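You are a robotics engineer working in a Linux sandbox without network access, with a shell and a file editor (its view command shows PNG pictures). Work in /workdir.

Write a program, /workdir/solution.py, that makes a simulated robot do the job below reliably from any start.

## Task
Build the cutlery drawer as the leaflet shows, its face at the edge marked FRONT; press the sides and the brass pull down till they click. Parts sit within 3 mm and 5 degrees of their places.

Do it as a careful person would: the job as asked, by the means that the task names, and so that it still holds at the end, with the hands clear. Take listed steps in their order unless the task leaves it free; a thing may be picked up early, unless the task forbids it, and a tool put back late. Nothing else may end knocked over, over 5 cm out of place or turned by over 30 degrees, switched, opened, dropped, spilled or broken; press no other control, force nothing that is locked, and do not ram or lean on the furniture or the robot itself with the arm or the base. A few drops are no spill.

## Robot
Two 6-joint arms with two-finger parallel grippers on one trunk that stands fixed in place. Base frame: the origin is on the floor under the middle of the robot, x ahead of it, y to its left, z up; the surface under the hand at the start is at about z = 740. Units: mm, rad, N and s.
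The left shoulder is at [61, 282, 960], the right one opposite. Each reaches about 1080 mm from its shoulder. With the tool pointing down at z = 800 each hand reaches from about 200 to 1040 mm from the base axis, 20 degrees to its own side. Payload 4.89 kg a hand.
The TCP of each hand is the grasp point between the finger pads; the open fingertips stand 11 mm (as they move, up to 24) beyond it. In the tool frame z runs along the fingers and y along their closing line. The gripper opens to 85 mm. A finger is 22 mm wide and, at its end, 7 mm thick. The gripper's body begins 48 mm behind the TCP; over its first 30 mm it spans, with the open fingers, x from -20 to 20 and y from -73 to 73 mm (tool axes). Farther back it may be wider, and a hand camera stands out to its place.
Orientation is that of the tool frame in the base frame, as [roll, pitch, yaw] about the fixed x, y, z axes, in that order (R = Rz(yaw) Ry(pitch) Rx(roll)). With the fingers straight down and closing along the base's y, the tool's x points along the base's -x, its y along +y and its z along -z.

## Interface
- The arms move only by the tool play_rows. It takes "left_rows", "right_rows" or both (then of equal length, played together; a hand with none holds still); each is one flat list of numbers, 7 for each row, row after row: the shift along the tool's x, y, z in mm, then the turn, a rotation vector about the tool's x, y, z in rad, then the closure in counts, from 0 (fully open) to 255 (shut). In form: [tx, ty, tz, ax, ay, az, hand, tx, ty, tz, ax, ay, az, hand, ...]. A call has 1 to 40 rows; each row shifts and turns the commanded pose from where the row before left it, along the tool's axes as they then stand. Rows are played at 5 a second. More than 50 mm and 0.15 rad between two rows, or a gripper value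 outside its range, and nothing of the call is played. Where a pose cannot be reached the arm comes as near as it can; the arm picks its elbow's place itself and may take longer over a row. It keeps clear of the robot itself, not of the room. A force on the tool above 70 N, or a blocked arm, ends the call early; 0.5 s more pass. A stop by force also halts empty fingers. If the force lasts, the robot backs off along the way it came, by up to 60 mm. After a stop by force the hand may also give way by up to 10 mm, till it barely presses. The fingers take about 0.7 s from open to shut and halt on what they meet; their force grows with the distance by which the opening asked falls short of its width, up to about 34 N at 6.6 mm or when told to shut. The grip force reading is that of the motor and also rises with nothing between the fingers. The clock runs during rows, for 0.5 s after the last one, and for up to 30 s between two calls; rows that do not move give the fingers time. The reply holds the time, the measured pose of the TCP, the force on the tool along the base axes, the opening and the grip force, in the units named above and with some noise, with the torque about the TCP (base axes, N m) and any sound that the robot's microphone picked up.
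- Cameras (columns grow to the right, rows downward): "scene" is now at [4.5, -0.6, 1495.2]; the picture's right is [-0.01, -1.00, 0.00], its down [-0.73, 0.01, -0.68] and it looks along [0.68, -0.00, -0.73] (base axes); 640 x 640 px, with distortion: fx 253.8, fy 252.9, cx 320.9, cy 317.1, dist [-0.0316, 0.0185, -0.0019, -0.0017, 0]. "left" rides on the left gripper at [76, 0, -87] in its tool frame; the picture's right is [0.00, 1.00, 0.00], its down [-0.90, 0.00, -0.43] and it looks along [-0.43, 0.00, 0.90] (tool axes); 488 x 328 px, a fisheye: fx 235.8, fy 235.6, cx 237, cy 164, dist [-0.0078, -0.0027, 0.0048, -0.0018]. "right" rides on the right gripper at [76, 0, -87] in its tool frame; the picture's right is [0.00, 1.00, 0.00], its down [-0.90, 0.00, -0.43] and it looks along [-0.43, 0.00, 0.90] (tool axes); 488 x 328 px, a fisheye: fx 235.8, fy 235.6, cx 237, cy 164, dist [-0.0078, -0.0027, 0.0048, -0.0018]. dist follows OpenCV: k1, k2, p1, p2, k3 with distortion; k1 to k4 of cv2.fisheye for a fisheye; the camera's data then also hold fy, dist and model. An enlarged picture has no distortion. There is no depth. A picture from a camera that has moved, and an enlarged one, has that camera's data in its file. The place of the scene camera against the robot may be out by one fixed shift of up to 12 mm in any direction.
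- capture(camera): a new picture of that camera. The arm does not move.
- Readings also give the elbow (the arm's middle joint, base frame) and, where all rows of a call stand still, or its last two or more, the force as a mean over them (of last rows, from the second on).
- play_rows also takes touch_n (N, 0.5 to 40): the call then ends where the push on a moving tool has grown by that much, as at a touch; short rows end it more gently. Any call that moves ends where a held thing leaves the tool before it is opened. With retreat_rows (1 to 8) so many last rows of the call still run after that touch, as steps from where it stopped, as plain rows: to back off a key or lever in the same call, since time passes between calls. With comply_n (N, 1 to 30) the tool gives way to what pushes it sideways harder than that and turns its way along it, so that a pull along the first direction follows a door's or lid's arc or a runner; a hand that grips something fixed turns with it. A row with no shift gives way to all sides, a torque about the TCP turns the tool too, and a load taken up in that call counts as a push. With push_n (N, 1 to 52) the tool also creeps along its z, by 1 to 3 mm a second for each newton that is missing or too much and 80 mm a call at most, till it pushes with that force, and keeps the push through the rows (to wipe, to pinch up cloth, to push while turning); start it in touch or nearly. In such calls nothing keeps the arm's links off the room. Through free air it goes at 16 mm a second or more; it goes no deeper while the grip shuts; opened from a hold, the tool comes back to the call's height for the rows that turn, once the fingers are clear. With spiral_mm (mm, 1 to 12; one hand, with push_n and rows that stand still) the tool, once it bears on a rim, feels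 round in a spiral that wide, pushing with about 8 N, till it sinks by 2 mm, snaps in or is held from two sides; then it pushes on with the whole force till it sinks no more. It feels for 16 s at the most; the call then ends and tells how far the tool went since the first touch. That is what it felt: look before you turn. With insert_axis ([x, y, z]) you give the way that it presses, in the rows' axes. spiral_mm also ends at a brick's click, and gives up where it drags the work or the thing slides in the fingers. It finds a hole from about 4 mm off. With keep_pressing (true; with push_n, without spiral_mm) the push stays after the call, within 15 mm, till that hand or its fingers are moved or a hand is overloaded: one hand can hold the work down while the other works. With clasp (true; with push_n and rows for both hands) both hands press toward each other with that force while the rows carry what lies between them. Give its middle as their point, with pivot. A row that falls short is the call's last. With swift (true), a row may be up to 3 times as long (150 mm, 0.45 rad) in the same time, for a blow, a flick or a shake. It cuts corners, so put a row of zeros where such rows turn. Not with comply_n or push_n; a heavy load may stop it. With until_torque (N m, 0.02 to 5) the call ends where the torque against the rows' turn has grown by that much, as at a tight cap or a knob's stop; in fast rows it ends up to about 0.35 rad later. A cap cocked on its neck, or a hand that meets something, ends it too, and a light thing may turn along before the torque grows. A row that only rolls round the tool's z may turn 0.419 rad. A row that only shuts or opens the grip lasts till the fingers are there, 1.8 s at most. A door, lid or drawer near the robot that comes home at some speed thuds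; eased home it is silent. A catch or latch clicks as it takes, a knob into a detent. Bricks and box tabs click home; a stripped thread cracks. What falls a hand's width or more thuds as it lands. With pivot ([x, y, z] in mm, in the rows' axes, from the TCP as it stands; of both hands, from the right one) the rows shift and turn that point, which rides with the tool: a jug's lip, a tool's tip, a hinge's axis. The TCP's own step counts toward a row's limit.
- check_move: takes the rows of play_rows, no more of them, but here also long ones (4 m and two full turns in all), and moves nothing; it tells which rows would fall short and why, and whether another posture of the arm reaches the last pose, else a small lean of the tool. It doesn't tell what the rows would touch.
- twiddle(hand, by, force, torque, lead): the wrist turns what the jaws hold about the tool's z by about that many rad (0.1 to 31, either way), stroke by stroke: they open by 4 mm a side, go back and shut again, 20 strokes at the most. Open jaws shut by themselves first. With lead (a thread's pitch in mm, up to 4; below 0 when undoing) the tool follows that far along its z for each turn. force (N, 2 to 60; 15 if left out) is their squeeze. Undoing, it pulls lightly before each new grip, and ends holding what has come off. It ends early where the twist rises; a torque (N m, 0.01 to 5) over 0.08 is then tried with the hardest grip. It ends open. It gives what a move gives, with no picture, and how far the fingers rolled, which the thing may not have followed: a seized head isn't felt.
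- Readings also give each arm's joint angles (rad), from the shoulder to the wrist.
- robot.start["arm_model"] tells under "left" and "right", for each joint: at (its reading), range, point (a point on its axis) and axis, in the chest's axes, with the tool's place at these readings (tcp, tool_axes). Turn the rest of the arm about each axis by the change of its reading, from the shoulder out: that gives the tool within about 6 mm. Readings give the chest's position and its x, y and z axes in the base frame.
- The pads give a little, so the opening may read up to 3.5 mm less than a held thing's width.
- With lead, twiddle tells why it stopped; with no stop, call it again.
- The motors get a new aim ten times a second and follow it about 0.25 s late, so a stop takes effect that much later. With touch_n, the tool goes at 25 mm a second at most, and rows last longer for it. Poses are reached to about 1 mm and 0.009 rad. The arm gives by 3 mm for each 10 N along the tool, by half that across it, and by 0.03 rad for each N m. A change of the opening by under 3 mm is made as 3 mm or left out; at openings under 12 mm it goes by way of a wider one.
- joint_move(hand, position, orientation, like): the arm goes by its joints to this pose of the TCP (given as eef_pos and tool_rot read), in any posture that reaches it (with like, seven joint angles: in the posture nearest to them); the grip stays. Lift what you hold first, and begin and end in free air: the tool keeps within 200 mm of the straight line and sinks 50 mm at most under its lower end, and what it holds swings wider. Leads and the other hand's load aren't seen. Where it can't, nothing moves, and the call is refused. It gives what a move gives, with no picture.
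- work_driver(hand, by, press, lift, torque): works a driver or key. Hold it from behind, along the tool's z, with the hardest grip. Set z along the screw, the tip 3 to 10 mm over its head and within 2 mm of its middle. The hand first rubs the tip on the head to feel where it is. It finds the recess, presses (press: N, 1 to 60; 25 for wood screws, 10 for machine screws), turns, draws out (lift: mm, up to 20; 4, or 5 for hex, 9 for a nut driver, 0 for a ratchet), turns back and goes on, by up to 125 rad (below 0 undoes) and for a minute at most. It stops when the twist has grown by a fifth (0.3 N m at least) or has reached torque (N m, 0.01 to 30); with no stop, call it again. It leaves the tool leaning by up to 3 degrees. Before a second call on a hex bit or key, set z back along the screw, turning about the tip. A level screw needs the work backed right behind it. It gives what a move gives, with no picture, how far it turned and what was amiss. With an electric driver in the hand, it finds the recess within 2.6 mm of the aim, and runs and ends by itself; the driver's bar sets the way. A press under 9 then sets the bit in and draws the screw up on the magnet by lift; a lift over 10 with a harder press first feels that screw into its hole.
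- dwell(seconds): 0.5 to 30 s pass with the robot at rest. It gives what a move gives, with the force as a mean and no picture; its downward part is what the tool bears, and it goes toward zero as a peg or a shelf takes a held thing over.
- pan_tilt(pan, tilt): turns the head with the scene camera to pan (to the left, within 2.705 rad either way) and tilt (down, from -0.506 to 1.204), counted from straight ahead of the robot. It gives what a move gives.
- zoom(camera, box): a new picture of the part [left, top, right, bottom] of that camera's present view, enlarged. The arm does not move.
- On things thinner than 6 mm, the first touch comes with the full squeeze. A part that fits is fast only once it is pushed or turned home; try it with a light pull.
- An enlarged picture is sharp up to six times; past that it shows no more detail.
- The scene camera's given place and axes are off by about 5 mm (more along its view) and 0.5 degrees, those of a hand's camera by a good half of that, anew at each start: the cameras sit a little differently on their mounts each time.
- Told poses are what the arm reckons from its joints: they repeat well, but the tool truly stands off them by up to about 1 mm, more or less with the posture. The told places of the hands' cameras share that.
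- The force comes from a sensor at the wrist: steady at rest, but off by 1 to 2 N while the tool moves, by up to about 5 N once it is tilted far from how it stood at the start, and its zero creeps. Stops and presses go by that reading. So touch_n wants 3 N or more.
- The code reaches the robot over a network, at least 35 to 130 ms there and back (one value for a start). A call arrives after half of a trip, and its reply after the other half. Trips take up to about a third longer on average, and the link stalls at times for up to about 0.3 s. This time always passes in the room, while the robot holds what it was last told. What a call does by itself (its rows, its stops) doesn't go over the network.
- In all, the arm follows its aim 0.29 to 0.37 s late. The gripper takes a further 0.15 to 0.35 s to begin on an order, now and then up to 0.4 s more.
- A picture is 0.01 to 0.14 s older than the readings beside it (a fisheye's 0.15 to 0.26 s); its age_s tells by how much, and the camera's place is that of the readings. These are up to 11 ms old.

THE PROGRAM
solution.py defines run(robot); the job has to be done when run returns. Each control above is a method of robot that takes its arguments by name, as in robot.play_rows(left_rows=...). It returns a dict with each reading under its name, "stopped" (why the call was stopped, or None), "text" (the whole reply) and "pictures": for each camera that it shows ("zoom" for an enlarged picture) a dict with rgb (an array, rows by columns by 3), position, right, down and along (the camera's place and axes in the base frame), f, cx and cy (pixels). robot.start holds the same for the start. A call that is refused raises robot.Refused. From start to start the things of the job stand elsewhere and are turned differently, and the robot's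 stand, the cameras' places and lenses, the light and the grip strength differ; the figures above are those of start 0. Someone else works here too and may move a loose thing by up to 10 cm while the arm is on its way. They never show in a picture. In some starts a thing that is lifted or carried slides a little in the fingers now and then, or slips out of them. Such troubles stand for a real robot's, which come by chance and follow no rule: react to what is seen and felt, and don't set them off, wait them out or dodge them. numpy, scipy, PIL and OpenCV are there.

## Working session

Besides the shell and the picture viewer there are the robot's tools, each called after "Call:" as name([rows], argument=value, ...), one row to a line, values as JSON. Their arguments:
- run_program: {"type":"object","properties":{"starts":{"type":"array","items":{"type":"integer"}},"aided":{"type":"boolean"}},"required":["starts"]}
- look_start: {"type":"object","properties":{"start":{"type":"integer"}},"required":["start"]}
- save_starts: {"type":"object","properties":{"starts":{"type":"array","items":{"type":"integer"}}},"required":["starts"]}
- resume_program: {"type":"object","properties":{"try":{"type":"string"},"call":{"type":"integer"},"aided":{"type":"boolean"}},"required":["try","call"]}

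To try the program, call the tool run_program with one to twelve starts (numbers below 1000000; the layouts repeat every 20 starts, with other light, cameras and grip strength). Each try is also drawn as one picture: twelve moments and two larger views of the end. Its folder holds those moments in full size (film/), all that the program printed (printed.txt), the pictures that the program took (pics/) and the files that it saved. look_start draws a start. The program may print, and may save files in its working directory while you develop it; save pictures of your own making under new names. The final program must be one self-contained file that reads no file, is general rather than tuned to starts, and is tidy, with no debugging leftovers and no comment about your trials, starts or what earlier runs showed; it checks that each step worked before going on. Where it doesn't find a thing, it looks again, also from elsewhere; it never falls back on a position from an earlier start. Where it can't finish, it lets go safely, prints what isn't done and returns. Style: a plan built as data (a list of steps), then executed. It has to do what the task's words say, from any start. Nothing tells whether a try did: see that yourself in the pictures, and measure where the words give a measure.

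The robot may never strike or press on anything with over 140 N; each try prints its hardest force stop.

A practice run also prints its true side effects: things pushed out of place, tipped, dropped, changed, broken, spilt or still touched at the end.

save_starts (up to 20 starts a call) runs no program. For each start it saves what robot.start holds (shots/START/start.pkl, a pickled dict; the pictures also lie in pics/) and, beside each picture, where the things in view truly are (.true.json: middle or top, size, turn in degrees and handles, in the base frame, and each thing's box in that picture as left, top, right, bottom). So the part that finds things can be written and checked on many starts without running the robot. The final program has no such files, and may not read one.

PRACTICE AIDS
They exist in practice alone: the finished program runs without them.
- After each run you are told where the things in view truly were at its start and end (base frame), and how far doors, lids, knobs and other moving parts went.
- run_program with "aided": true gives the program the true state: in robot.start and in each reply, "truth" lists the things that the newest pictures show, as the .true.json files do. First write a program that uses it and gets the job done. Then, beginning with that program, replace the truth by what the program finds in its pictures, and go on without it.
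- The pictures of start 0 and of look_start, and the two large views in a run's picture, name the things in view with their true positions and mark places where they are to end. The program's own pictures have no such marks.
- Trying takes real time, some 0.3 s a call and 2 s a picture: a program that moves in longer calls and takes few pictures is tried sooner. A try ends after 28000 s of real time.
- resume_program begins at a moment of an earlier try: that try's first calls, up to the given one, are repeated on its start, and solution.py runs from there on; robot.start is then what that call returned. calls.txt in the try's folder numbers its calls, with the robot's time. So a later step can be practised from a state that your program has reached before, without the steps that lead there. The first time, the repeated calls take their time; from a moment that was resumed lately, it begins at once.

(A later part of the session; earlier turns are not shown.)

```bash
cd /workdir && cat src/40_search.py src/50_arm.py src/60_world.py
```

```text
# ---------------------------------------------------------------------------------------------
# The search for a shape whose pose is not known
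# ---------------------------------------------------------------------------------------------

RESTING = (6.0, 6.0, 0.7, 0.004, 0.004, 0.06)
LEANING = (8.0, 8.0, 10.0, 0.12, 0.12, 0.08)
FAR_REACHES = (10.0, 5.0, 2.5, 1.2, 0.8)
LOOKALIKES = {"inner front": "back", "back": "inner front",
              "left side": "right side", "right side": "left side"}


class Scan:
    """Rates many poses of a shape at once against one picture.  The rest is the shape's pose
    but for its place on the table and its turn about the upright."""

    def __init__(self, picture, depths, shape, rest):
        self.picture, self.depths, self.rest = picture, depths, rest
        self.random = np.random.default_rng(0)
        self.coloured = picture.colours[shape.colour]
        edges, up = shape.edges, rest[2, :3]
        open_above = ~shape.boxes.grown(-1.2).hide(2000 * up, edges.points + 1.5 * up)
        upper = ((unit(edges.normals) @ up).max(1) > 0.4) & open_above
        self.level_edges = edges[upper & (np.abs(edges.tangents @ up) < 0.2)].at(rest)
        self.probes = (edges[self.random.choice(np.flatnonzero(upper), 56)]
                       + edges[self.random.choice(np.flatnonzero(~upper), 32)])
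        self.weights = np.r_[np.ones(56), np.full(32, 0.6)]

    def guesses(self, region):
        """Poses that lay one of the shape's upper edges on an edge of the right colour."""
        picture = self.picture
        pixels, across, _ = picture.ridges
        columns, rows = pixels.T
        patches = cv2.erode(np.uint8(self.coloured), np.ones((3, 3), np.uint8))
        tops = picture.on_level(pixels, self.level_edges.points[:, 2].max())
        wanted = ((cv2.dilate(patches, np.ones((7, 7), np.uint8))[rows, columns] > 0)
                  & (np.linalg.norm(tops - picture.eye, axis=1) < self.depths[rows, columns])
                  & within(region, tops))
        count = min(4 * wanted.sum(), 3000)
        if count < 100:
            return np.zeros((0, 4, 4))
        chosen = self.random.choice(np.flatnonzero(wanted), count)
        edges = self.level_edges[self.random.integers(len(self.level_edges.points), size=count)]
        along = across[chosen] @ [[0, 1], [-1, 0]] * self.random.choice((-1, 1), (count, 1))
        first = picture.on_level(pixels[chosen], edges.points[:, 2:])
        ways = picture.on_level(pixels[chosen] + along, edges.points[:, 2:]) - first
        yaws = np.arctan2(*ways.T[1::-1]) - np.arctan2(*edges.tangents.T[1::-1])
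        turns = Rotation.from_rotvec(yaws[:, None] * Z).as_matrix()
        poses = np.tile(self.rest, (count, 1, 1))
        poses[:, :3, :3] = turns @ self.rest[:3, :3]
        poses[:, :2, 3] = (first - (turns @ edges.points[..., None])[..., 0])[:, :2]
        return poses[np.argsort(-self.rate(poses, 6.0, slice(0, 72, 4)))[:400]]

    def rate(self, poses, tolerance, which=slice(None)):
        """How well each pose agrees with the picture's edges and colours, from 0 to 1."""
        picture, probes, weights = self.picture, self.probes[which], self.weights[which]
        turns, places = poses[:, :3, :3].transpose(0, 2, 1), poses[:, None, :3, 3]
        eyes = ((picture.eye - places) @ poses[:, :3, :3])[:, 0]
        planes = probes.normals @ probes.points[..., None]
        facing = ((probes.normals @ eyes.T).T > planes.T).any(1)
        points = probes.points @ turns + places
        pixels = picture.project(points)
        along = picture.project(points + probes.tangents @ turns) - pixels
        inner = picture.project((probes.points - 2 * unit(probes.normals).sum(1)) @ turns + places)
        shown = picture.shows(pixels) & picture.shows(inner)
        at, inside = (tuple(np.moveaxis(np.rint(p[..., ::-1]).astype(int) * shown[..., None], 2, 0))
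                      for p in (pixels, inner))
        shown &= np.linalg.norm(points - picture.eye, axis=2) < self.depths[at]
        direction = np.rint(np.arctan2(along[..., 0], -along[..., 1]) * 8 / np.pi).astype(int) % 8
        misses = picture.ridges[2][(direction, *at)] / (4 + 4 * tolerance * picture.scale(places))
        values = np.maximum(1 - 0.7 * misses, 0.3) * (0.2 + 0.8 * self.coloured[inside])
        return (np.where(shown, values, 0.35) * facing) @ weights / (facing @ weights + 1e-6)

    def climb(self, poses, spread, tries=32):
        """Improve each pose by trying smaller and smaller random changes."""
        for size in (1.0, 0.6, 0.4, 0.2):
            changes = self.random.normal(size=(len(poses), tries, 6)) * size * np.array(spread)
            changes *= self.random.random(changes.shape) < 0.6
            changes[:, 0] = 0
            trials = np.repeat(poses, tries, 0)
            turns = Rotation.from_rotvec(changes[..., 3:].reshape(-1, 3)).as_matrix()
            trials[:, :3, :3] = turns @ trials[:, :3, :3]
            trials[:, :3, 3] += changes[..., :3].reshape(-1, 3)
            rates = self.rate(trials, 1 + 5 * size).reshape(-1, tries)
            poses = trials[np.arange(len(poses)) * tries + rates.argmax(1)]
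        return poses, rates.max(1)


def distinct(poses, rates, count, apart):
    """The best rated poses that differ from each other."""
    marks = np.concatenate([poses[:, :3, 3], 40 * poses[:, :3, :3].reshape(-1, 9)], 1)
    rates, chosen = rates.copy(), []
    while len(chosen) < count and rates.max(initial=0) > 0:
        chosen.append(rates.argmax())
        rates[np.linalg.norm(marks - marks[chosen[-1]], axis=1) < apart] = 0
    return poses[chosen]


def has_room(shape, pose, known):
    """Whether the shape keeps out of the known boxes, but for a corner that may have moved one."""
    inside = np.mgrid[-0.9:0.9:9j, -0.4:0.4:2j, -0.7:0.7:3j].reshape(3, -1).T * shape.half
    return shape.boxes.at(pose).gap(known) > -7 or known.contain(carry(pose, inside)).mean() < 0.1


def candidates(pictures, shape, rests, spread, known, region, count):
    """The likeliest poses of the shape in a region of the table."""
    found, ratings = [np.zeros((0, 4, 4))], [np.zeros(0)]
    for picture in pictures:
        depths = picture.depths(known)
        for rest in rests:
            scan = Scan(picture, depths, shape, rest)
            poses = scan.guesses(region)
            rates = scan.rate(poses, 5.0)
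            poses = distinct(poses, rates * (rates > 0.42), 8, 12)
            if len(poses):
                poses, rates = scan.climb(poses, spread)
                found.append(poses)
                ratings.append(rates * (rates > 0.42) * within(region, poses[:, :3, 3])
                               * [has_room(shape, pose, known) for pose in poses])
    return distinct(np.concatenate(found), np.concatenate(ratings), count, 8)


@dataclass
class Finding:
    """A fitted pose.  The score tells what share of the shape the pictures bear out, the merit
    how much that is in all, and the evidence how much its details speak for it rather than for
    a like one."""
    pose: np.ndarray
    score: float
    merit: float
    evidence: float


def judge(pictures, shape, pose, known):
    borne_out, total, evidence = 0.0, 12.0, 0.0
    for picture in pictures:
        edges, support = Sighting(picture, shape, Estimate(pose, RESTING), known).support()
        inner = picture.project(edges.points - 2 * unit(edges.normals).sum(1))
        columns, rows = np.clip(inner.astype(int), 0, picture.size - 1).T
        coloured = picture.colours[shape.colour][rows, columns]
        weights = (np.where((unit(edges.normals)[..., 2] > 0.4).any(1), 1.0, 0.35)
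                   * np.minimum(picture.scale(edges.points), 1) ** 2)
        borne_out += weights @ (support * (0.5 + 0.5 * coloured))
        total += weights.sum()
        evidence += (weights * (support - 0.45))[edges.details].sum()
    return Finding(pose, borne_out / total, borne_out - 0.33 * total, evidence)


def likeliest(findings):
    """Of the findings that fit about equally well, the one that explains the most; or None."""
    findings = list(filter(None, findings))
    least = max((finding.score for finding in findings), default=0) - 0.1
    return max((finding for finding in findings if finding.score > least),
               key=lambda finding: finding.merit, default=None)


def refine(pictures, shape, pose, spread, known, reaches=(3.0, 1.5, 0.8), mounts=()):
    estimate = Estimate(pose, spread)
    sightings = [Sighting(picture, shape, estimate, known) for picture in pictures]
    fit(sightings, [estimate, *mounts], reaches)
    return judge(pictures, shape, estimate.pose, known)


def turned_about(pose):
    """The other poses that give a part the same outline, but for those that turn it upside down."""
    return [pose @ HALF_TURN[axis] for axis in ("z" if pose[2, 2] > 0.9 else "xyz")]


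def depth_in_table(shape, pose):
    return max(0, TABLE - shape.boxes.at(pose).lowest())


def identify(name, poses, pictures, spread, known, rivals):
    """The best of the poses at which the pictures show this part rather than one of its rivals."""
    shape, findings = SHAPES[name], []
    for pose in poses:
        fitted = refine(pictures, shape, pose, spread, known)
        if spread is LEANING:
            fitted = likeliest([fitted, refine(pictures, shape, pose, spread, known, FAR_REACHES)])
        ways = [fitted, *(judge(pictures, shape, way, known) for way in turned_about(fitted.pose))]
        best = max(ways, key=lambda way: way.evidence - 2 * depth_in_table(shape, way.pose))
        if best is not fitted:
            best = refine(pictures, shape, best.pose, spread, known, (1.5, 0.8))
        others = [judge(pictures, SHAPES[rival], way.pose, known).evidence
                  for rival in rivals for way in ways]
        if has_room(shape, best.pose, known) and best.evidence >= max(others, default=-np.inf):
            findings.append(best)
    return likeliest(findings)


# ---------------------------------------------------------------------------------------------
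# The arms
# ---------------------------------------------------------------------------------------------

FULL_OPENING = 85.0
POINT_DOWN = np.diag([-1.0, 1.0, -1.0, 1.0])
CAMERA_MOUNT = shift(76, 0, -87) @ spin(Y, -0.445)
TURN_LIMIT = 3.02
LINK_WIDTHS = np.array([120.0, 115.0, 95.0, 90.0, 90.0, 85.0])
JOINT_CAPS = np.array([60.0, 57.0, 47.0, 45.0, 45.0, 0.0])


def tip_reach(opening):
    """How far the fingertips stand beyond the TCP."""
    return 24.0 - 57.0 * (1 - np.sqrt(1 - ((opening / 2 - 6.5) / 57.0) ** 2))


@lru_cache(maxsize=None)
def gripper_boxes(opening):
    """The gripper with its camera, in the tool frame; the first four boxes are the fingers."""
    pad, tip = opening / 2, tip_reach(opening)
    knuckle = 57 + 5 * opening / FULL_OPENING, -63 - 24 * opening / FULL_OPENING
    layers = [(11, pad, pad + 7.5, tip - 38, tip),
              (11, pad + 3, pad + 13, tip - 38, tip - 10),
              (14, pad, pad + 21, tip - 45, tip - 38),
              (14, pad, pad + 31.5, tip - 57, tip - 45),
              (19, 7 + pad / 4, pad + 20, -60, tip - 50),
              (20, 0, knuckle[0] + 7, -95, -56)]
    spans = [(-x, x, side * y0, side * y1, z0, z1)
             for x, y0, y1, z0, z1 in layers for side in (-1, 1)]
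    couplers = Boxes.bars([(0, side * (pad + 25.5), tip - 51) for side in (-1, 1)],
                          [(0, side * knuckle[0], knuckle[1]) for side in (-1, 1)], 13, 22)
    body = Boxes.spans(*spans, (-19, 19, -36, 36, -62, -51), (-30, 30, -42, 42, -88, -64),
                       (-40, 40, -44, 44, -200, -88), (-58, -30, -18, 18, -126, -79))
    camera = Boxes.spans((-13, 13, -16, 16, -30, -1), (-48, -13, -7, 7, -24, -11))
    return body + couplers + camera.at(CAMERA_MOUNT)


def look_down(place, yaw=0.0):
    return shift(*place) @ spin(Z, yaw) @ POINT_DOWN


@dataclass
class Posture:
    """How an arm stands: its reach to spare, its last joint's angle and its links' ends."""
    spare: float
    turn: float
    links: np.ndarray

    @property
    def feasible(self):
        return self.spare > -2 and abs(self.turn) < TURN_LIMIT

    @property
    def easy(self):
        """Whether there is room left for corrections."""
        return self.spare > 4 and abs(self.turn) < TURN_LIMIT - 0.05

    @property
    def strain(self):
        return max(0, 30 - self.spare) / 25 + 10 * max(0, abs(self.turn) - TURN_LIMIT + 0.2)

    def boxes(self, overhangs=0.0):
        """The links, each longer at both ends by its overhang."""
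        more = unit(np.diff(self.links, axis=0)) * np.reshape(overhangs, (-1, 1))
        return Boxes.bars(self.links[:-1] - more, self.links[1:] + more, LINK_WIDTHS, LINK_WIDTHS,
                          X + 0.3 * Y)


class Arm:
    """One arm: its kinematics, its moves and its load, whose pose in the tool frame is the hold."""

    def __init__(self, link, side):
        self.link, self.side = link, side
        self.sign = 1.0 if side == "left" else -1.0
        model = link.readings["arm_model"][side]
        points, across = np.array(model["point"]), unit(np.array(model["axis"][1]))
        in_plane = points - np.outer((points - points[0]) @ across, across)
        tool_z = np.array(model["tool_axes"])[2]
        wrist_axis = np.array(model["axis"][5])
        wrist = points[5] + wrist_axis * ((points[6] - points[5]) @ wrist_axis)
        self.base = np.array(link.readings["chest position"]) + points[0]
        self.upper = np.linalg.norm(in_plane[3] - in_plane[1])
        self.fore = np.linalg.norm(in_plane[4] - in_plane[3])
        self.offset = (wrist - points[0]) @ across
        self.wrist_length = abs((wrist - points[4]) @ wrist_axis)
        self.tool_length = abs((model["tcp"] - wrist) @ tool_z)
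        self.aim, self.closure = self.pose, 0
        self.load, self.hold, self.grasp = None, None, None

    @property
    def pose(self):
        pose = shift(*self.link.readings[f"{self.side}_eef_pos"])
        angles = self.link.readings[f"{self.side}_tool_rot"]
        pose[:3, :3] = Rotation.from_euler("xyz", angles).as_matrix()
        return pose

    @property
    def opening(self):
        return self.link.readings[f"{self.side}_gripper_width"]

    @property
    def force(self):
        return np.array(self.link.readings[f"{self.side}_force"])

    def boxes(self, overhangs=0.0):
        gripper = gripper_boxes(round(self.opening)).at(self.pose)
        return gripper + self.posture(self.pose).boxes(overhangs)

    def moving(self):
        """The boxes of the gripper and its load, in the tool frame."""
        gripper = gripper_boxes(round(self.opening))
        return gripper + self.load.shape.boxes.at(self.hold) if self.load else gripper

    def posture(self, pose):
        """The elbow-up posture that gives this pose."""
        wrist = pose[:3, 3] - self.tool_length * pose[:3, 2] - self.base
        radius = max(np.hypot(*wrist[:2]), 200.0)
        azimuth = np.arctan2(wrist[1], wrist[0]) - np.arcsin(self.offset / radius)
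        ahead = np.array([np.cos(azimuth), np.sin(azimuth), 0.0])
        across = np.array([-ahead[1], ahead[0], 0.0])
        tool_ahead, tool_up = pose[:3, 2] @ ahead, pose[2, 2]
        bend = np.hypot(tool_ahead, tool_up)
        wrist_axis = (tool_ahead * Z - tool_up * ahead) / max(bend, 1e-6)
        end = wrist - self.wrist_length * wrist_axis - self.offset * across
        span = np.linalg.norm(end)
        spare = min(self.upper + self.fore - 4 - span, span - 260, 400 * (bend - 0.45))
        cosine = (span ** 2 + self.upper ** 2 - self.fore ** 2) / (2 * span * self.upper)
        rise = np.arctan2(end[2], end @ ahead) + np.arccos(np.clip(cosine, -1, 1))
        elbow = self.upper * (np.cos(rise) * ahead + np.sin(rise) * Z)
        inside = self.offset * across
        links = self.base + np.array([inside, elbow + inside, elbow, end, end + inside, wrist,
                                      wrist + 140 * pose[:3, 2]])
        turn = np.arctan2(wrist_axis @ pose[:3, 1], -wrist_axis @ pose[:3, 0])
        return Posture(spare, turn, links)

    def way(self, start, goal, step=45.0, turn_step=0.13):
        """Poses on the straight way to the goal; the wrist turns round the side it has room on."""
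        axis = np.cross(start[:3, 2], goal[:3, 2])
        swing = unit(axis) * np.arctan2(np.linalg.norm(axis), start[:3, 2] @ goal[:3, 2])
        twist = heading(inverse(make_pose(turn=swing) @ start) @ goal)
        by_joint = self.posture(goal).turn - self.posture(start).turn
        twist += 2 * np.pi * round((by_joint - twist) / (2 * np.pi))
        travel = goal[:3, 3] - start[:3, 3]
        count = int(max(1, np.ceil(np.linalg.norm(travel) / step),
                        np.ceil(np.hypot(twist, np.linalg.norm(swing)) / turn_step)))
        return [moved_to(make_pose(turn=swing * t) @ start @ spin(Z, twist * t),
                         start[:3, 3] + travel * t) for t in np.arange(1, count + 1) / count]

    def rows(self, poses):
        """The rows that lead through the poses, with the aim that each one leaves."""
        rows, aims, aim = [], [], self.aim
        for pose in poses:
            step = difference(pose, aim)
            step = np.r_[step[:3].round(1), step[3:].round(4)]
            aim = aim @ make_pose(step[:3], step[3:])
            rows.append([*map(float, step), self.closure])
            aims.append(aim)
        return rows, aims

    def play(self, poses, **options):
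        """Move through the poses; returns why the move was stopped, or None."""
        for first in range(0, len(poses), 40):
            rows, aims = self.rows(poses[first:first + 40])
            reply = self.link.call("play_rows", **{f"{self.side}_rows": sum(rows, [])}, **options)
            self.aim = self.pose if reply["stopped"] or "push_n" in options else aims[-1]
            if self.load:
                self.follow_load(reply["stopped"] or "")
            if reply["stopped"]:
                return reply["stopped"]
        return None

    def follow_load(self, stop):
        self.load.pose = self.pose @ self.hold
        if "left the tool" in stop or self.opening < self.grasp.width - 4.5:
            part, self.load = self.load, None
            part.lose()
            raise Setback(f"the {part.name} slipped out of the {self.side} hand")

    def move(self, *goals, step=45.0):
        """Go through free air, on straight ways through the goals, and come to rest at the last."""
        poses = [self.aim]
        for goal in goals:
            poses += self.way(poses[-1], goal, step)
        for _ in range(3):
            stopped = self.play(poses[1:] + poses[-1:])
            if stopped:
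                raise Setback(f"the {self.side} hand was stopped: {stopped}")
            astray = np.abs(difference(self.pose, goals[-1]))
            if astray[:3].max() < 1.0 and astray[3:].max() < 0.009:
                return
            self.aim = self.pose
            poses = [self.aim, *self.way(self.aim, goals[-1])]
        if astray[:3].max() > 6:
            raise Setback(f"the {self.side} hand fell short of its goal")

    def touch(self, goal, force):
        """Go slowly toward the goal; returns whether something was met on the way."""
        return self.play(self.way(self.aim, goal, 4.0), touch_n=force) is not None

    def set_opening(self, opening):
        closure = int(round(255 * (1 - np.clip(opening / FULL_OPENING, 0, 1))))
        if closure != self.closure:
            self.closure = closure
            self.play([self.aim])


class Link:
    """The line to the robot; it keeps the newest readings, and counts the catches that hold."""

    def __init__(self, robot):
        self.robot = robot
        self.readings = dict(robot.start)
        self.latched, self.popped = 0, False

    def call(self, control, **arguments):
        try:
            reply = getattr(self.robot, control)(**arguments)
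        except self.robot.Refused as refusal:
            raise Setback(f"{control} was refused: {refusal}") from refusal
        self.readings.update(reply)
        heard = reply["text"].partition("heard:")[2].partition("\n")[0]
        self.latched += heard.count("snap") + heard.count("click") - heard.count("pop")
        self.popped |= "pop" in heard
        return reply


# ---------------------------------------------------------------------------------------------
# What is known of the things on the table
# ---------------------------------------------------------------------------------------------

RACK_FLOOR, RACK_HEIGHT = 10.0, 22.0


def seat(name, x, y, foot=12.0, yaw=0.0):
    """A part's pose in the bottom's frame: x to the right, y away from the edge marked FRONT."""
    return shift(x, y, foot - 6 + SHAPES[name].half[2]) @ spin(Z, yaw)


@dataclass(eq=False)
class Part:
    """A thing with its pose, None while that isn't known, and its seat once it is built in."""
    name: str
    pose: np.ndarray = None
    seat: np.ndarray = None
    last_pose: np.ndarray = None

    @property
    def shape(self):
        return SHAPES[self.name]

    def boxes(self):
        return self.shape.boxes.at(self.pose)

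    def lose(self):
        self.last_pose, self.pose, self.seat = self.pose, None, None


def joined(boxes):
    return sum(boxes, Boxes())


def upright(shape, pose):
    """Of the poses that leave the shape alike, the one whose z points most upward."""
    return max((pose @ turn for turn in shape.symmetries), key=lambda alike: round(alike[2, 2], 1))


def squared(pose):
    """The pose, turned so that the axis that is nearest to the upright is truly upright."""
    axis = pose[:3, np.abs(pose[2, :3]).argmax()]
    turn = np.cross(axis * np.sign(axis[2]), Z)
    return moved_to(spin(unit(turn), np.arcsin(np.linalg.norm(turn))) @ pose, pose[:3, 3])


def nearest_alike(shape, pose, other):
    """Of the poses that leave the shape alike, the one nearest to the other."""
    likes = (pose @ turn for turn in shape.symmetries)
    return min(likes, key=lambda alike: apart(shape, alike, other))


def apart(shape, pose, other):
    """How far the shape's corners move, at the most, from one pose to the other."""
    corners = shape.hull.corners()[0]
    return np.linalg.norm(carry(pose, corners) - carry(other, corners), axis=1).max()


def rack_slot(shape, pose):
    """The piece of rack under a part that stands in one."""
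    foot = pose[2, 3] - shape.half[2] - TABLE
    if abs(pose[2, 2]) < 0.999 or abs(foot - RACK_FLOOR) > 3.5 or shape.half[1] > 10:
        return Boxes()
    length, width = min(shape.half[0] + 5, 66), shape.half[1] + 8
    slot = Boxes.spans((-length, length, -width, width, 0, RACK_HEIGHT))
    return slot.at(shift(*pose[:2, 3], TABLE) @ spin(Z, heading(pose)))


class World:
    """The parts, the leaflet, the racks and the table's extent."""

    def __init__(self, names):
        self.bottom, self.leaflet = Part("bottom", seat=np.eye(4)), Part("leaflet")
        self.parts = [self.bottom] + [Part(name) for name in names]
        self.racks, self.drawer_doubted = Boxes(), False
        self.table = np.array([[400.0, -650.0], [1300.0, 650.0]])

    @property
    def built(self):
        return [part for part in self.parts if part.seat is not None]

    @property
    def loose(self):
        return [part for part in self.parts if part.seat is None and part.pose is not None]

    def next_part(self, name):
        """A part of this name that isn't built in yet."""
        return next(part for part in self.parts if part.name == name and part.seat is None)

    def solids(self, without=()):
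        """The boxes of the parts and the leaflet."""
        boxes = joined(part.boxes() for part in self.parts
                       if part.pose is not None and part not in without)
        if self.leaflet.pose is None or self.leaflet in without:
            return boxes
        foot = self.leaflet.pose @ shift(z=-self.leaflet.shape.half[2])
        prop = Boxes.spans((-215, 215, 80, 220, 0, 110)).at(
            shift(*foot[:3, 3]) @ spin(Z, heading(foot)))
        return boxes + self.leaflet.boxes().grown(10) + prop

    def obstacles(self, without=()):
        return self.solids(without) + self.racks

    def racked(self, part):
        slot = rack_slot(part.shape, part.pose)
        return len(slot) > 0 and slot.grown(-6).gap(self.racks) < 0

    def on_table(self, boxes, margin):
        return within(self.table + [[margin], [-margin]], boxes.corners()).all()

    def settled(self, shape, pose):
        """The pose, set squarely on the table or in a rack if it nearly is, and never too low."""
        square, corners = squared(pose), shape.boxes.at(pose).corners()
        rests = [shift(z=TABLE + floor - shape.hull.at(square).lowest()) @ square
                 for floor in (0, RACK_FLOOR)]
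        rest = min(rests, key=lambda rest: apart(shape, rest, pose))
        if apart(shape, rest, pose) < 5.5:
            return rest
        return shift(z=np.max(TABLE - corners[within(self.table, corners), 2], initial=0)) @ pose

    def accept(self, part, finding, least):
        """Note a finding that scores well enough; returns whether the part's pose is known."""
        if finding and finding.score >= least:
            part.pose = upright(part.shape, self.settled(part.shape, finding.pose))
        return part.pose is not None

    def around(self, place, distance):
        """The region of the table that lies round a place."""
        return np.clip(place[:2] + [[-distance], [distance]], *self.table)

    def set_drawer(self, pose):
        for part in self.built:
            part.pose = pose @ part.seat

    def drawer(self):
        """The bottom and what is built on it, as one shape without the edges in its joints."""
        shape = copy.copy(self.bottom.shape)
        solids = [part.shape.boxes.at(part.seat) for part in self.built]
        shape.boxes, shape.edges = joined(solids), shape.edges[:0]
        for index, part in enumerate(self.built):
            edges = part.shape.edges.at(part.seat)
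            others = joined(solids[:index] + solids[index + 1:]).grown(1.5)
            shape.edges += edges[~others.contain(edges.points)]
        return shape

    def imagined(self):
        """A copy to try plans in."""
        other = copy.copy(self)
        other.parts = [copy.copy(part) for part in self.parts]
        other.bottom = other.parts[0]
        return other
```

```bash
cd /workdir && cat src/70_planning.py src/75_cell.py
```

```text
# ---------------------------------------------------------------------------------------------
# Planning of grasps, ways and places
# ---------------------------------------------------------------------------------------------

WIDEST_GRASP = 70.0
GRASP_DEPTHS = (32.0, 24.0, 17.0, 13.5)
GRASP_TILTS = (0.0, -0.17, 0.17, -0.35, 0.35, -0.52, 0.52, -0.7, 0.7)
GRASP_OFFSETS = (0.0, -20.0, 20.0, -40.0, 40.0, -70.0, 70.0)
LEAST_SLOPE, GOOD_SLOPE = 0.3, 0.7
TRAVEL_MARGIN = 20.0


@dataclass
class Grasp:
    """The tool's pose in the part's frame, the width held and the opening to come with."""
    tool: np.ndarray
    width: float
    opening: int
    cost: float


@lru_cache(maxsize=None)
def grasps(name, axis, sign):
    """The grasps that come at the shape along one of its axes, the firmest first."""
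    shape, found = SHAPES[name], []
    inward = sign * np.eye(3)[axis]
    for centre, half in zip(shape.holds.centres, shape.holds.halves):
        deepest = 2 * half[axis] - 2
        depths = sorted({min(depth, deepest) for depth in GRASP_DEPTHS})
        for closing, flip in itertools.product({0, 1, 2} - {axis}, (1, -1)):
            width, across = 2 * half[closing], flip * np.eye(3)[closing]
            along = np.cross(across, inward)
            frame = np.eye(4)
            frame[:3] = np.column_stack([along, across, inward, centre - half[axis] * inward])
            for depth, tilt, offset in itertools.product(depths, GRASP_TILTS, GRASP_OFFSETS):
                if width > WIDEST_GRASP or abs(offset) > max(abs(half @ along) - 25, 0):
                    continue
                tip = shift(offset + depth / 2 * np.tan(tilt), 0, depth - 11 * abs(np.sin(tilt)))
                tool = frame @ tip @ spin(Y, tilt) @ shift(z=-tip_reach(width))
                cost = (6 * abs(tilt) + abs(offset + centre @ along) / 14
                        + abs(centre @ across) / 20 + (depths[-1] - depth) / 7)
                found.append(Grasp(tool, width, int(width + (18 if width > 15 else 14)), cost))
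                found.append(Grasp(tool, width, int(width + 8), cost + 1.5))
    return sorted(found, key=lambda grasp: grasp.cost)


def grasps_from_above(part):
    """The grasps along those of the part's axes that slope enough, the firmest first."""
    found = (grasps(part.name, axis, -np.sign(slope))
             for axis, slope in enumerate(part.pose[2, :3]) if abs(slope) > LEAST_SLOPE)
    return sorted(sum(found, []), key=lambda grasp: grasp.cost)


def raised(pose, height):
    return shift(z=height) @ pose


def clearance(boxes, obstacles):
    return min(boxes.gap(obstacles), boxes.lowest() - TABLE)


def free_height(boxes, obstacles, margin):
    """How far the boxes have to rise to be clear of the obstacles."""
    return next((height for height in np.arange(margin, 200.0, 2.0)
                 if boxes.at(shift(z=height)).gap(obstacles) >= margin), 200.0)


def holder(arms, part):
    return next((arm for arm in arms if arm.load is part), None)


class Spot:
    """A pose at which a part is to be taken or let go, with the obstacles there."""

    def __init__(self, shape, pose, obstacles):
        self.pose, self.own, self.obstacles = pose, shape.boxes.at(pose), obstacles
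        self.lift = free_height(self.own, obstacles, 6.0) + 12
        self.least_slope = GOOD_SLOPE if np.abs(pose[2, :3]).max() > 0.97 else LEAST_SLOPE

    def cost(self, arm, grasp):
        """What it costs the arm to use this grasp here; infinite if it can't."""
        tool, strain = self.pose @ grasp.tool, 0.0
        slope = -tool[2, 2]
        for pose in (tool, raised(tool, self.lift), tool @ shift(z=-60)):
            posture = arm.posture(pose)
            strain = max(strain, posture.strain)
            if slope < self.least_slope or not posture.easy:
                return np.inf
        gripper, links = gripper_boxes(grasp.opening), arm.posture(tool).boxes().grown(12)
        fingers = (gripper + gripper_boxes(round(grasp.width))).at(tool)
        if gripper.at(tool).gap(self.own) < 1 or (fingers + links).lowest() < TABLE + 1:
            return np.inf
        hand = joined(gripper.at(tool @ shift(z=-back)) for back in (0, 20, 45))
        room = (hand + links).gap(self.obstacles, 6.0)
        if room < 1.2:
            return np.inf
        return strain + max(0, 6 - room) / 2 + 25 * max(0, GOOD_SLOPE - slope)


@dataclass
class Transfer:
    """Which arm holds a part, how, and the pose at which it takes it or lets go of it."""
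    arm: Arm
    grasp: Grasp
    goal: np.ndarray
    cost: float


def ways_to_hold(arms, obstacles, part):
    """The ways to take the part where it is, the firmest first; or the way it is held."""
    arm = holder(arms, part)
    if arm:
        yield Transfer(arm, replace(arm.grasp, tool=inverse(arm.hold), cost=0.0), part.pose, 0.0)
        return
    spot = Spot(part.shape, part.pose, obstacles)
    for grasp, arm in itertools.product(grasps_from_above(part), arms):
        cost = grasp.cost + spot.cost(arm, grasp)
        if np.isfinite(cost):
            yield Transfer(arm, grasp, part.pose, cost)


def ways_to_seat(arms, obstacles, name, goal):
    """The ways to hold a part at its goal, or at a pose that is alike."""
    for turn in SHAPES[name].symmetries:
        yield from ways_to_hold(arms, obstacles, Part(name, goal @ turn))


def plan_transfer(arms, world, part, goal, holds=None):
    """The best way to take the part to the goal, or to a pose that is alike; or None."""
    obstacles = world.obstacles(without=[part])
    spots = [Spot(part.shape, goal @ turn, obstacles) for turn in part.shape.symmetries]
    best = Transfer(None, None, None, np.inf)
    for hold in ways_to_hold(arms, obstacles, part) if holds is None else holds:
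        arm, grasp = hold.arm, hold.grasp
        if grasp.cost > best.cost:
            break
        for spot in spots:
            turns = [arm.posture(pose @ grasp.tool).turn for pose in (part.pose, spot.pose)]
            cost = hold.cost + spot.cost(arm, grasp) + 0.15 * abs(turns[1] - turns[0])
            if cost < best.cost:
                best = Transfer(arm, grasp, spot.pose, cost)
    return best if best.arm else None


def varied(holds, count):
    """The best of the holds, but only one for each place and slant of a hand."""
    chosen = {}
    for hold in sorted(holds, key=lambda hold: hold.cost):
        tool = hold.grasp.tool
        mark = *np.rint(tool[:3, :3].ravel() * 2), *np.rint(tool[:3, 3] @ tool[:3, :2] / 15)
        chosen.setdefault((hold.arm.side, *mark), hold)
    return list(chosen.values())[:count]


def plan_meeting(world, part, giver, taker):
    """A pose of the part above the table at which both hands can hold it; None if there is none."""
    tools = giver.grasp.tool, taker.grasp.tool
    across = unit(carry(tools[1], -240 * Z) - carry(tools[0], -240 * Z))
    down = tools[0][:3, 2] + tools[1][:3, 2] - 0.1 * tools[0][:3, 0]
    ahead = unit(np.cross(down, across))
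    frame = np.eye(4)
    frame[:3, :3] = np.column_stack([ahead, across, np.cross(ahead, across)])
    facing = spin(Z, np.pi * (giver.arm.sign > 0)) @ inverse(frame)
    obstacles = world.obstacles(without=[part])
    leans = sorted(itertools.product((0, -0.4, 0.4), (0, -0.4, 0.4), (0, -0.4, 0.4, -0.8, 0.8)),
                   key=np.linalg.norm)
    for height, lean, ahead in itertools.product((140, 190, 250), leans, (170, 90)):
        pose = make_pose((world.table[0, 0] + ahead, 0, TABLE + height), lean) @ facing
        sides = []
        for hold in (giver, taker):
            poses = [pose @ hold.grasp.tool @ shift(z=-back) for back in (0, 110)]
            postures = [hold.arm.posture(tool) for tool in poses]
            if all(posture.easy and posture.strain < 0.5 for posture in postures):
                sides.append((joined(gripper_boxes(hold.grasp.opening).at(tool) for tool in poses),
                              joined(posture.boxes() for posture in postures)))
        if len(sides) == 2 and sides[0][1].gap(sides[1][1]) > 30 and clearance(
                joined([*sides[0], *sides[1], part.shape.boxes.at(pose)]), obstacles) > 30:
            return pose
    return None


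def plan_handover(arms, world, part, goal):
    """How one hand takes the part, where it passes it on, and how the other seats it; or None."""
    obstacles = world.obstacles(without=[part])
    pairs = itertools.product(varied(ways_to_hold(arms, obstacles, part), 60),
                              varied(ways_to_seat(arms, obstacles, part.name, goal), 60))
    tried = 0
    for giver, taker in sorted(pairs, key=lambda pair: pair[0].cost + pair[1].cost):
        hands = (joined(gripper_boxes(hold.grasp.opening).at(hold.grasp.tool @ shift(z=-back))
                        for back in (0, 25, 50)) for hold in (giver, taker))
        if giver.arm is not taker.arm and tried < 30 and Boxes.gap(*hands, 13.0) > 12:
            meeting, tried = plan_meeting(world, part, giver, taker), tried + 1
            if meeting is not None:
                return giver, meeting, taker
    return None


def finished_drawer(steps):
    return SHAPES["bottom"].boxes + joined(SHAPES[step.part].boxes.at(step.seat) for step in steps)


def reach_to_spare(arm, name, pose, lift):
    """The arm's spare reach with the tool pointing down at the part's top, lifted."""
    return arm.posture(look_down(pose[:3, 3] + (SHAPES[name].half[2] + lift) * Z)).spare


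def swept(boxes, start, goal):
    """The boxes at several points of a straight push from the start to the goal."""
    return joined(boxes.at(moved_to(start, place))
                  for place in np.linspace(start[:3, 3], goal[:3, 3], 5))


def in_the_way(world, site, steps):
    """The loose parts that would hinder the bottom's way to the site or the work there."""
    path = swept(world.bottom.shape.boxes, world.bottom.pose, site)
    drawer = finished_drawer(steps).at(site)
    return [part for part in world.loose if not world.racked(part)
            and (part.boxes().gap(path) < 12 or part.boxes().gap(drawer, 80) < 50)]


def rehearse(arms, world, site, steps):
    """The cost of all transfers with the bottom at the site."""
    world, total = world.imagined(), 0.0
    for part in in_the_way(world, site, steps):
        part.pose = None
    world.set_drawer(site)
    for step in steps:
        part, goal = world.next_part(step.part), site @ step.seat
        if not any(ways_to_seat(arms, world.obstacles(without=[part]), part.name, goal)):
            total += 100
        elif part.pose is not None:
            transfer = plan_transfer(arms, world, part, goal)
            total += min(transfer.cost if transfer else np.inf, 20 if world.racked(part) else 8)
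        part.pose, part.seat = goal, step.seat
    return total


def plan_site(arms, world, steps):
    """Where on the table the arms can best build the drawer."""
    start, finished, bottom = world.bottom.pose, finished_drawer(steps), world.bottom.shape.boxes
    movable = [part for part in world.loose if not world.racked(part)]
    fixed = world.obstacles(without=[world.bottom, *movable])
    room = min(bottom.at(start).gap(fixed) - 2, 10)
    fetchers = {part.name: [arm for arm in arms if reach_to_spare(arm, part.name, part.pose, 0) > 0]
                for part in world.loose if part not in movable}
    options = []
    for dx, dy in itertools.product(range(0, -300, -12), range(-120, 121, 20)):
        site = shift(dx, dy) @ start
        overhang = world.table[0, 0] - bottom.at(site).corners()[..., 0].min()
        if (dx or dy) and (overhang > 15 or swept(bottom, start, site).gap(fixed) < room):
            continue
        spares = np.array([max(reach_to_spare(arm, step.part, site @ step.seat, 70)
                               for arm in fetchers.get(step.part) or arms) for step in steps])
        cost = (np.sum(np.maximum(25 - spares, 0) ** 2) / 600 + max(0, overhang + 10) / 12
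                + max(0, 40 - finished.at(site).gap(fixed)) / 8 + np.hypot(dx, dy) / 100
                + 2 * bool(dx or dy) + 3 * len(in_the_way(world, site, steps)))
        options.append((cost, site))
    options.sort(key=lambda option: option[0])
    best, least = start, np.inf
    for cost, site in options[:40:2]:
        if cost > options[0][0] + (least - 20) / 4 + 1:
            break
        total = cost + rehearse(arms, world, site, steps)
        if total < least:
            best, least = site, total
    return best


def plan_parking(arms, world, part, keep_clear, onward=None):
    """A transfer that sets the part down, as it stands, at a free spot; if an onward goal is
    given, at one from which it can be taken there."""
    obstacles = world.obstacles(without=[part])
    holds = varied(ways_to_hold(arms, obstacles, part), 40)
    holds.sort(key=lambda hold: hold.grasp.cost)
    arm = holder(arms, part)
    rest = moved_to(squared(POINT_DOWN @ arm.hold if arm else part.pose), (0, 0, 0))
    rest = spin(Z, heading(part.pose) - heading(rest)) @ rest
    rest = raised(rest, TABLE - part.shape.boxes.at(rest).lowest())
    topples = part.shape.hull.at(rest).lowest() > TABLE + 1
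    seatings = holds if onward is None else list(ways_to_seat(arms, obstacles, part.name, onward))
    if not holds or not seatings or (topples and onward is not None):
        return None
    bases = [np.array([arm.base[:2] for arm in {way.arm for way in ways}])
             for ways in (holds, seatings)]
    spots = []
    for x, y in itertools.product(range(440, 960, 25), range(-700, 701, 35)):
        remoteness = max(np.linalg.norm(group - (x, y), axis=1).min() for group in bases)
        cost = np.linalg.norm(part.pose[:2, 3] - (x, y)) + 2 * max(0, remoteness - 750)
        if remoteness < 950:
            spots += [(cost + 30 * abs(turn), x, y, turn) for turn in np.arange(-3, 5) * np.pi / 4]

    def leads_on(pose):
        holds_there = ways_to_hold(arms, obstacles, Part(part.name, pose))
        return plan_transfer(arms, world, part, onward, holds_there) is not None

    taken = obstacles + keep_clear
    for margin in (65.0, 40.0, 25.0):
        poses = (shift(x, y) @ spin(Z, turn) @ rest for _, x, y, turn in sorted(spots))
        free = (pose for pose in poses for boxes in [part.shape.hull.at(pose)]
                if world.on_table(boxes, 25) and boxes.gap(taken, margin) == margin)
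        for pose in itertools.islice(free, 0, 180, 3):
            transfer = plan_transfer(arms, world, part, pose, holds)
            if transfer and (onward is None or leads_on(transfer.goal)):
                return transfer
    return None


def toward_base(arm, place):
    return unit((arm.base - place) * (1, 1, 0))


def leaning_out(arm, place, lean, turn, aside=0.0):
    """The tool at a place, pointing down but for leans away from the arm's base and aside."""
    outward = -toward_base(arm, place)
    tool = look_down((0, 0, 0), np.arctan2(outward[1], outward[0]) + turn)
    return moved_to(make_pose(turn=lean * np.cross(outward, Z) + aside * outward) @ tool, place)


def viewpoint(arm, target, distance, turn, obstacles):
    """A pose of the tool, well above the table, from which its camera looks at the target."""
    moving = arm.moving() if arm.load else gripper_boxes(FULL_OPENING)
    for lean in np.arange(0, 0.85, 0.05):
        pose = leaning_out(arm, target, lean, turn)
        pose = moved_to(pose, 2 * target - carry(pose @ CAMERA_MOUNT, distance * Z))
        pose = raised(pose, max(0, TABLE + 138 - moving.at(pose).lowest()))
        if arm.posture(pose).easy and moving.at(pose).gap(obstacles) > 25:
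            return pose
    return None


def plan_fingertip(arms, places, obstacles):
    """An arm and a pose that sets its shut fingertips on the first of the places, with room to
    carry them on to the others; None if there is none."""
    options = []
    for arm, lean, aside, turn in itertools.product(
            arms, np.arange(7) / 10, (0, -0.3, 0.3), np.arange(-4, 5) / 2):
        pose = leaning_out(arm, places[0], lean, turn, aside) @ shift(z=-tip_reach(0))
        poses = [shift(*(place - places[0])) @ pose for place in places]
        postures = [arm.posture(raised(pose, height)) for pose in poses for height in (-15, 30)]
        if all(posture.easy for posture in postures):
            hand = joined(gripper_boxes(0).at(raised(pose, 8)) for pose in poses)
            room = (hand + postures[0].boxes().grown(8)).gap(obstacles, 6.0)
            cost = (8 * np.hypot(lean, aside) + max(posture.strain for posture in postures) - room
                    + 0.1 * abs(postures[0].turn - arm.posture(arm.pose).turn)
                    + np.linalg.norm(arm.pose[:3, 3] - places[0]) / 400)
            options += [(cost, arm, pose)] if room > 0 else []
    return min(options, key=lambda option: option[0])[1:] if options else None


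def top_of(part):
    """The middle of the part's upper face."""
    return part.pose[:3, 3] + part.shape.half[np.abs(part.pose[2, :3]).argmax()] * Z


def plan_drag(arms, world, part):
    """A shift over the table that brings a part to where it is easier to take; or None."""
    obstacles, boxes, options = world.obstacles(without=[part]), part.shape.hull, []
    room = min(part.boxes().gap(obstacles) - 1, 12)

    def cost_at(pose):
        holds = ways_to_hold(arms, obstacles.grown(8), Part(part.name, pose))
        return min((hold.cost for hold in itertools.islice(holds, 8)), default=np.inf)

    for angle, length in itertools.product(np.arange(12) * np.pi / 6, (50, 90, 140)):
        way = length * spin(Z, angle)[:3, 0]
        goal = shift(*way) @ part.pose
        path = swept(boxes, part.pose, goal)
        if world.on_table(boxes.at(goal), 25) and path.gap(obstacles) >= room:
            options.append((cost_at(goal) + length / 100, way))
    top, present = top_of(part), cost_at(part.pose)
    return next((way for cost, way in sorted(options, key=lambda option: option[0])
                 if cost < present and plan_fingertip(arms, [top, top + way], obstacles)), None)


def within_reach(arm, pose):
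    """The pose, drawn toward the arm's base till the arm reaches it."""
    for distance in range(0, 400, 10):
        nearer = shift(*(distance * toward_base(arm, pose[:3, 3]))) @ pose
        if arm.posture(nearer).spare > 8:
            return nearer
    return pose


def plan_route(arm, goal, obstacles):
    """Poses to go through to the goal, low but clear of the obstacles; None if there are none."""
    start, moving = arm.aim, arm.moving()
    ends = [(end[:3, 3], max(clearance(moving.at(end), obstacles), 0)) for end in (start, goal)]

    def free(pose):
        posture = arm.posture(pose)
        wanted = min(gap - 1 + max(0, np.linalg.norm(pose[:3, 3] - place) - 60) / 4
                     for place, gap in ends)
        return (posture.feasible and posture.boxes().gap(obstacles) > 10
                and clearance(moving.at(pose), obstacles) >= min(wanted, TRAVEL_MARGIN))

    def passable(corners):
        ways = (arm.way(first, second, 25.0, 0.12) for first, second in zip(corners, corners[1:]))
        return all(free(pose) for way in ways for pose in way)

    def routes():
        yield [goal]
        heights = np.arange(min(start[2, 3], goal[2, 3]), 1150, 12.0)
        overheads = [[within_reach(arm, raised(end, max(0, height - end[2, 3])))
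                      for end in (start, goal)] for height in heights]
        for first, last in overheads:
            way = arm.way(first, last)
            middle = way[len(way) // 2]
            yield [first, last, goal]
            yield [first, shift(*(100 * toward_base(arm, middle[:3, 3]))) @ middle, last, goal]
        random = np.random.default_rng(0)
        for first, last in random.choice(overheads + [[start, goal]], 150):
            turned, moved = random.choice([first, *arm.way(first, last)], 2)
            detour = moved_to(turned, moved[:3, 3] + random.uniform((-200, -200, 0), 200))
            yield [first, detour, last, goal]

    return next((corners for corners in routes() if passable([start, *corners])), None)


# ---------------------------------------------------------------------------------------------
# The robot in its surroundings
# ---------------------------------------------------------------------------------------------

HAND_MOUNT = (1.8, 1.8, 4.5, 0.004, 0.004, 0.004)
SCENE_MOUNT = (10.0, 10.0, 12.0, 0.01, 0.01, 0.01)
HAND_DRIFT = (0.4, 0.5, 0.7, 0.002, 0.002, 0.0015)
SCENE_DRIFT = (1.5, 1.5, 2.0, 0.0005, 0.0005, 0.002)
REST_PLACE = np.array([420.0, 680.0, 1030.0])


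def surroundings(place, radius):
    return place + radius * np.array([X, -X, Y, -Y])


class Cell:
    """The arms, the cameras and what is known of the table."""

    def __init__(self, robot, names):
        self.link, self.world = Link(robot), World(names)
        self.arms = [Arm(self.link, side) for side in HANDS]
        self.mounts = {side: Estimate(np.eye(4), HAND_MOUNT) for side in HANDS}
        self.mounts["scene"] = Estimate(np.eye(4), SCENE_MOUNT)
        self.overview = self.picture(robot.start["pictures"]["scene"], "scene")

    @property
    def clicked(self):
        """Whether a part that isn't counted as built in yet has clicked home."""
        return self.link.latched > sum(bool(part.shape.catches) for part in self.world.built)

    def other(self, arm):
        return self.arms[1 - self.arms.index(arm)]

    def picture(self, data, camera):
        arms = joined(arm.boxes(JOINT_CAPS) for arm in self.arms)
        return Picture(data, self.mounts[camera], arms)

    def capture(self, arm):
        reply = self.link.call("capture", camera=arm.side)
        return self.picture(reply["pictures"][arm.side], arm.side)

    def zoom(self, camera, view, points):
        """An enlarged picture of the part of the camera's view that shows the points."""
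        pixels = view.project(points)
        low, high = pixels.min(0), pixels.max(0)
        size = np.clip((high - low).max() + 6, view.size.max() / 7, view.size.min())
        corner = np.clip((low + high - size) / 2, 0, view.size - size)
        box = [int(value) for value in (*corner, *(corner + size))]
        reply = self.link.call("zoom", camera=camera, box=box)
        return self.picture(reply["pictures"]["zoom"], camera)

    def from_afar(self, place, radius):
        """The scene camera's picture of what lies within the radius of a place."""
        return self.zoom("scene", self.overview, surroundings(place, radius))

    def close_ups(self, arm, part, from_afar=()):
        """The hand's picture of the part, enlarged too if that is small.  Where the scene camera's
        picture of some parts is added, both cameras get mounts that may be fitted to agree."""
        pictures = [self.capture(arm)]
        corners = part.shape.hull.at(part.pose).grown(12).corners()[0]
        if np.ptp(pictures[0].project(corners), axis=0).max() < 220:
            pictures.append(self.zoom(arm.side, pictures[0], corners))
        if from_afar:
            mount = Estimate(self.mounts[arm.side].pose, HAND_DRIFT)
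            for picture in pictures:
                picture.mount = mount
            corners = joined(each.boxes() for each in from_afar).grown(15).corners()
            pictures.append(self.zoom("scene", self.overview, corners.reshape(-1, 3)))
            pictures[-1].mount = Estimate(self.mounts["scene"].pose, SCENE_DRIFT)
        return pictures

    def route(self, arm, goal):
        obstacles = self.world.obstacles(without=[arm.load]) + self.other(arm).boxes()
        return plan_route(arm, goal, obstacles)

    def travel(self, arm, goal):
        """Move the arm, with its load, clear of all that is known."""
        route = self.route(arm, goal)
        if route is None:
            raise Setback(f"the {arm.side} hand has no clear way")
        arm.move(*route)

    def rest(self, arm):
        """Take the arm out of the way."""
        pose = look_down(REST_PLACE * (1, arm.sign, 1))
        if np.linalg.norm(arm.pose[:3, 3] - pose[:3, 3]) > 20:
            self.travel(arm, pose)

    def engage(self, arm):
        """Leave the table to this arm."""
        self.rest(self.other(arm))

    def view(self, arm, target, distance, turn=0.0):
        """A picture of the target by the arm's camera, or None if the arm can't get there."""
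        pose = viewpoint(arm, target, distance, turn, self.world.obstacles(without=[arm.load]))
        if pose is None or self.other(arm).load:
            return None
        self.engage(arm)
        route = self.route(arm, pose)
        if route is None:
            return None
        arm.move(*route)
        if not arm.load:
            arm.set_opening(FULL_OPENING)
        return self.capture(arm)

    def nearest(self, place):
        """The arms, first the one that is at work or else nearer to the place."""
        return sorted(self.arms, key=lambda arm: (not arm.load, np.linalg.norm(arm.base - place)))
```

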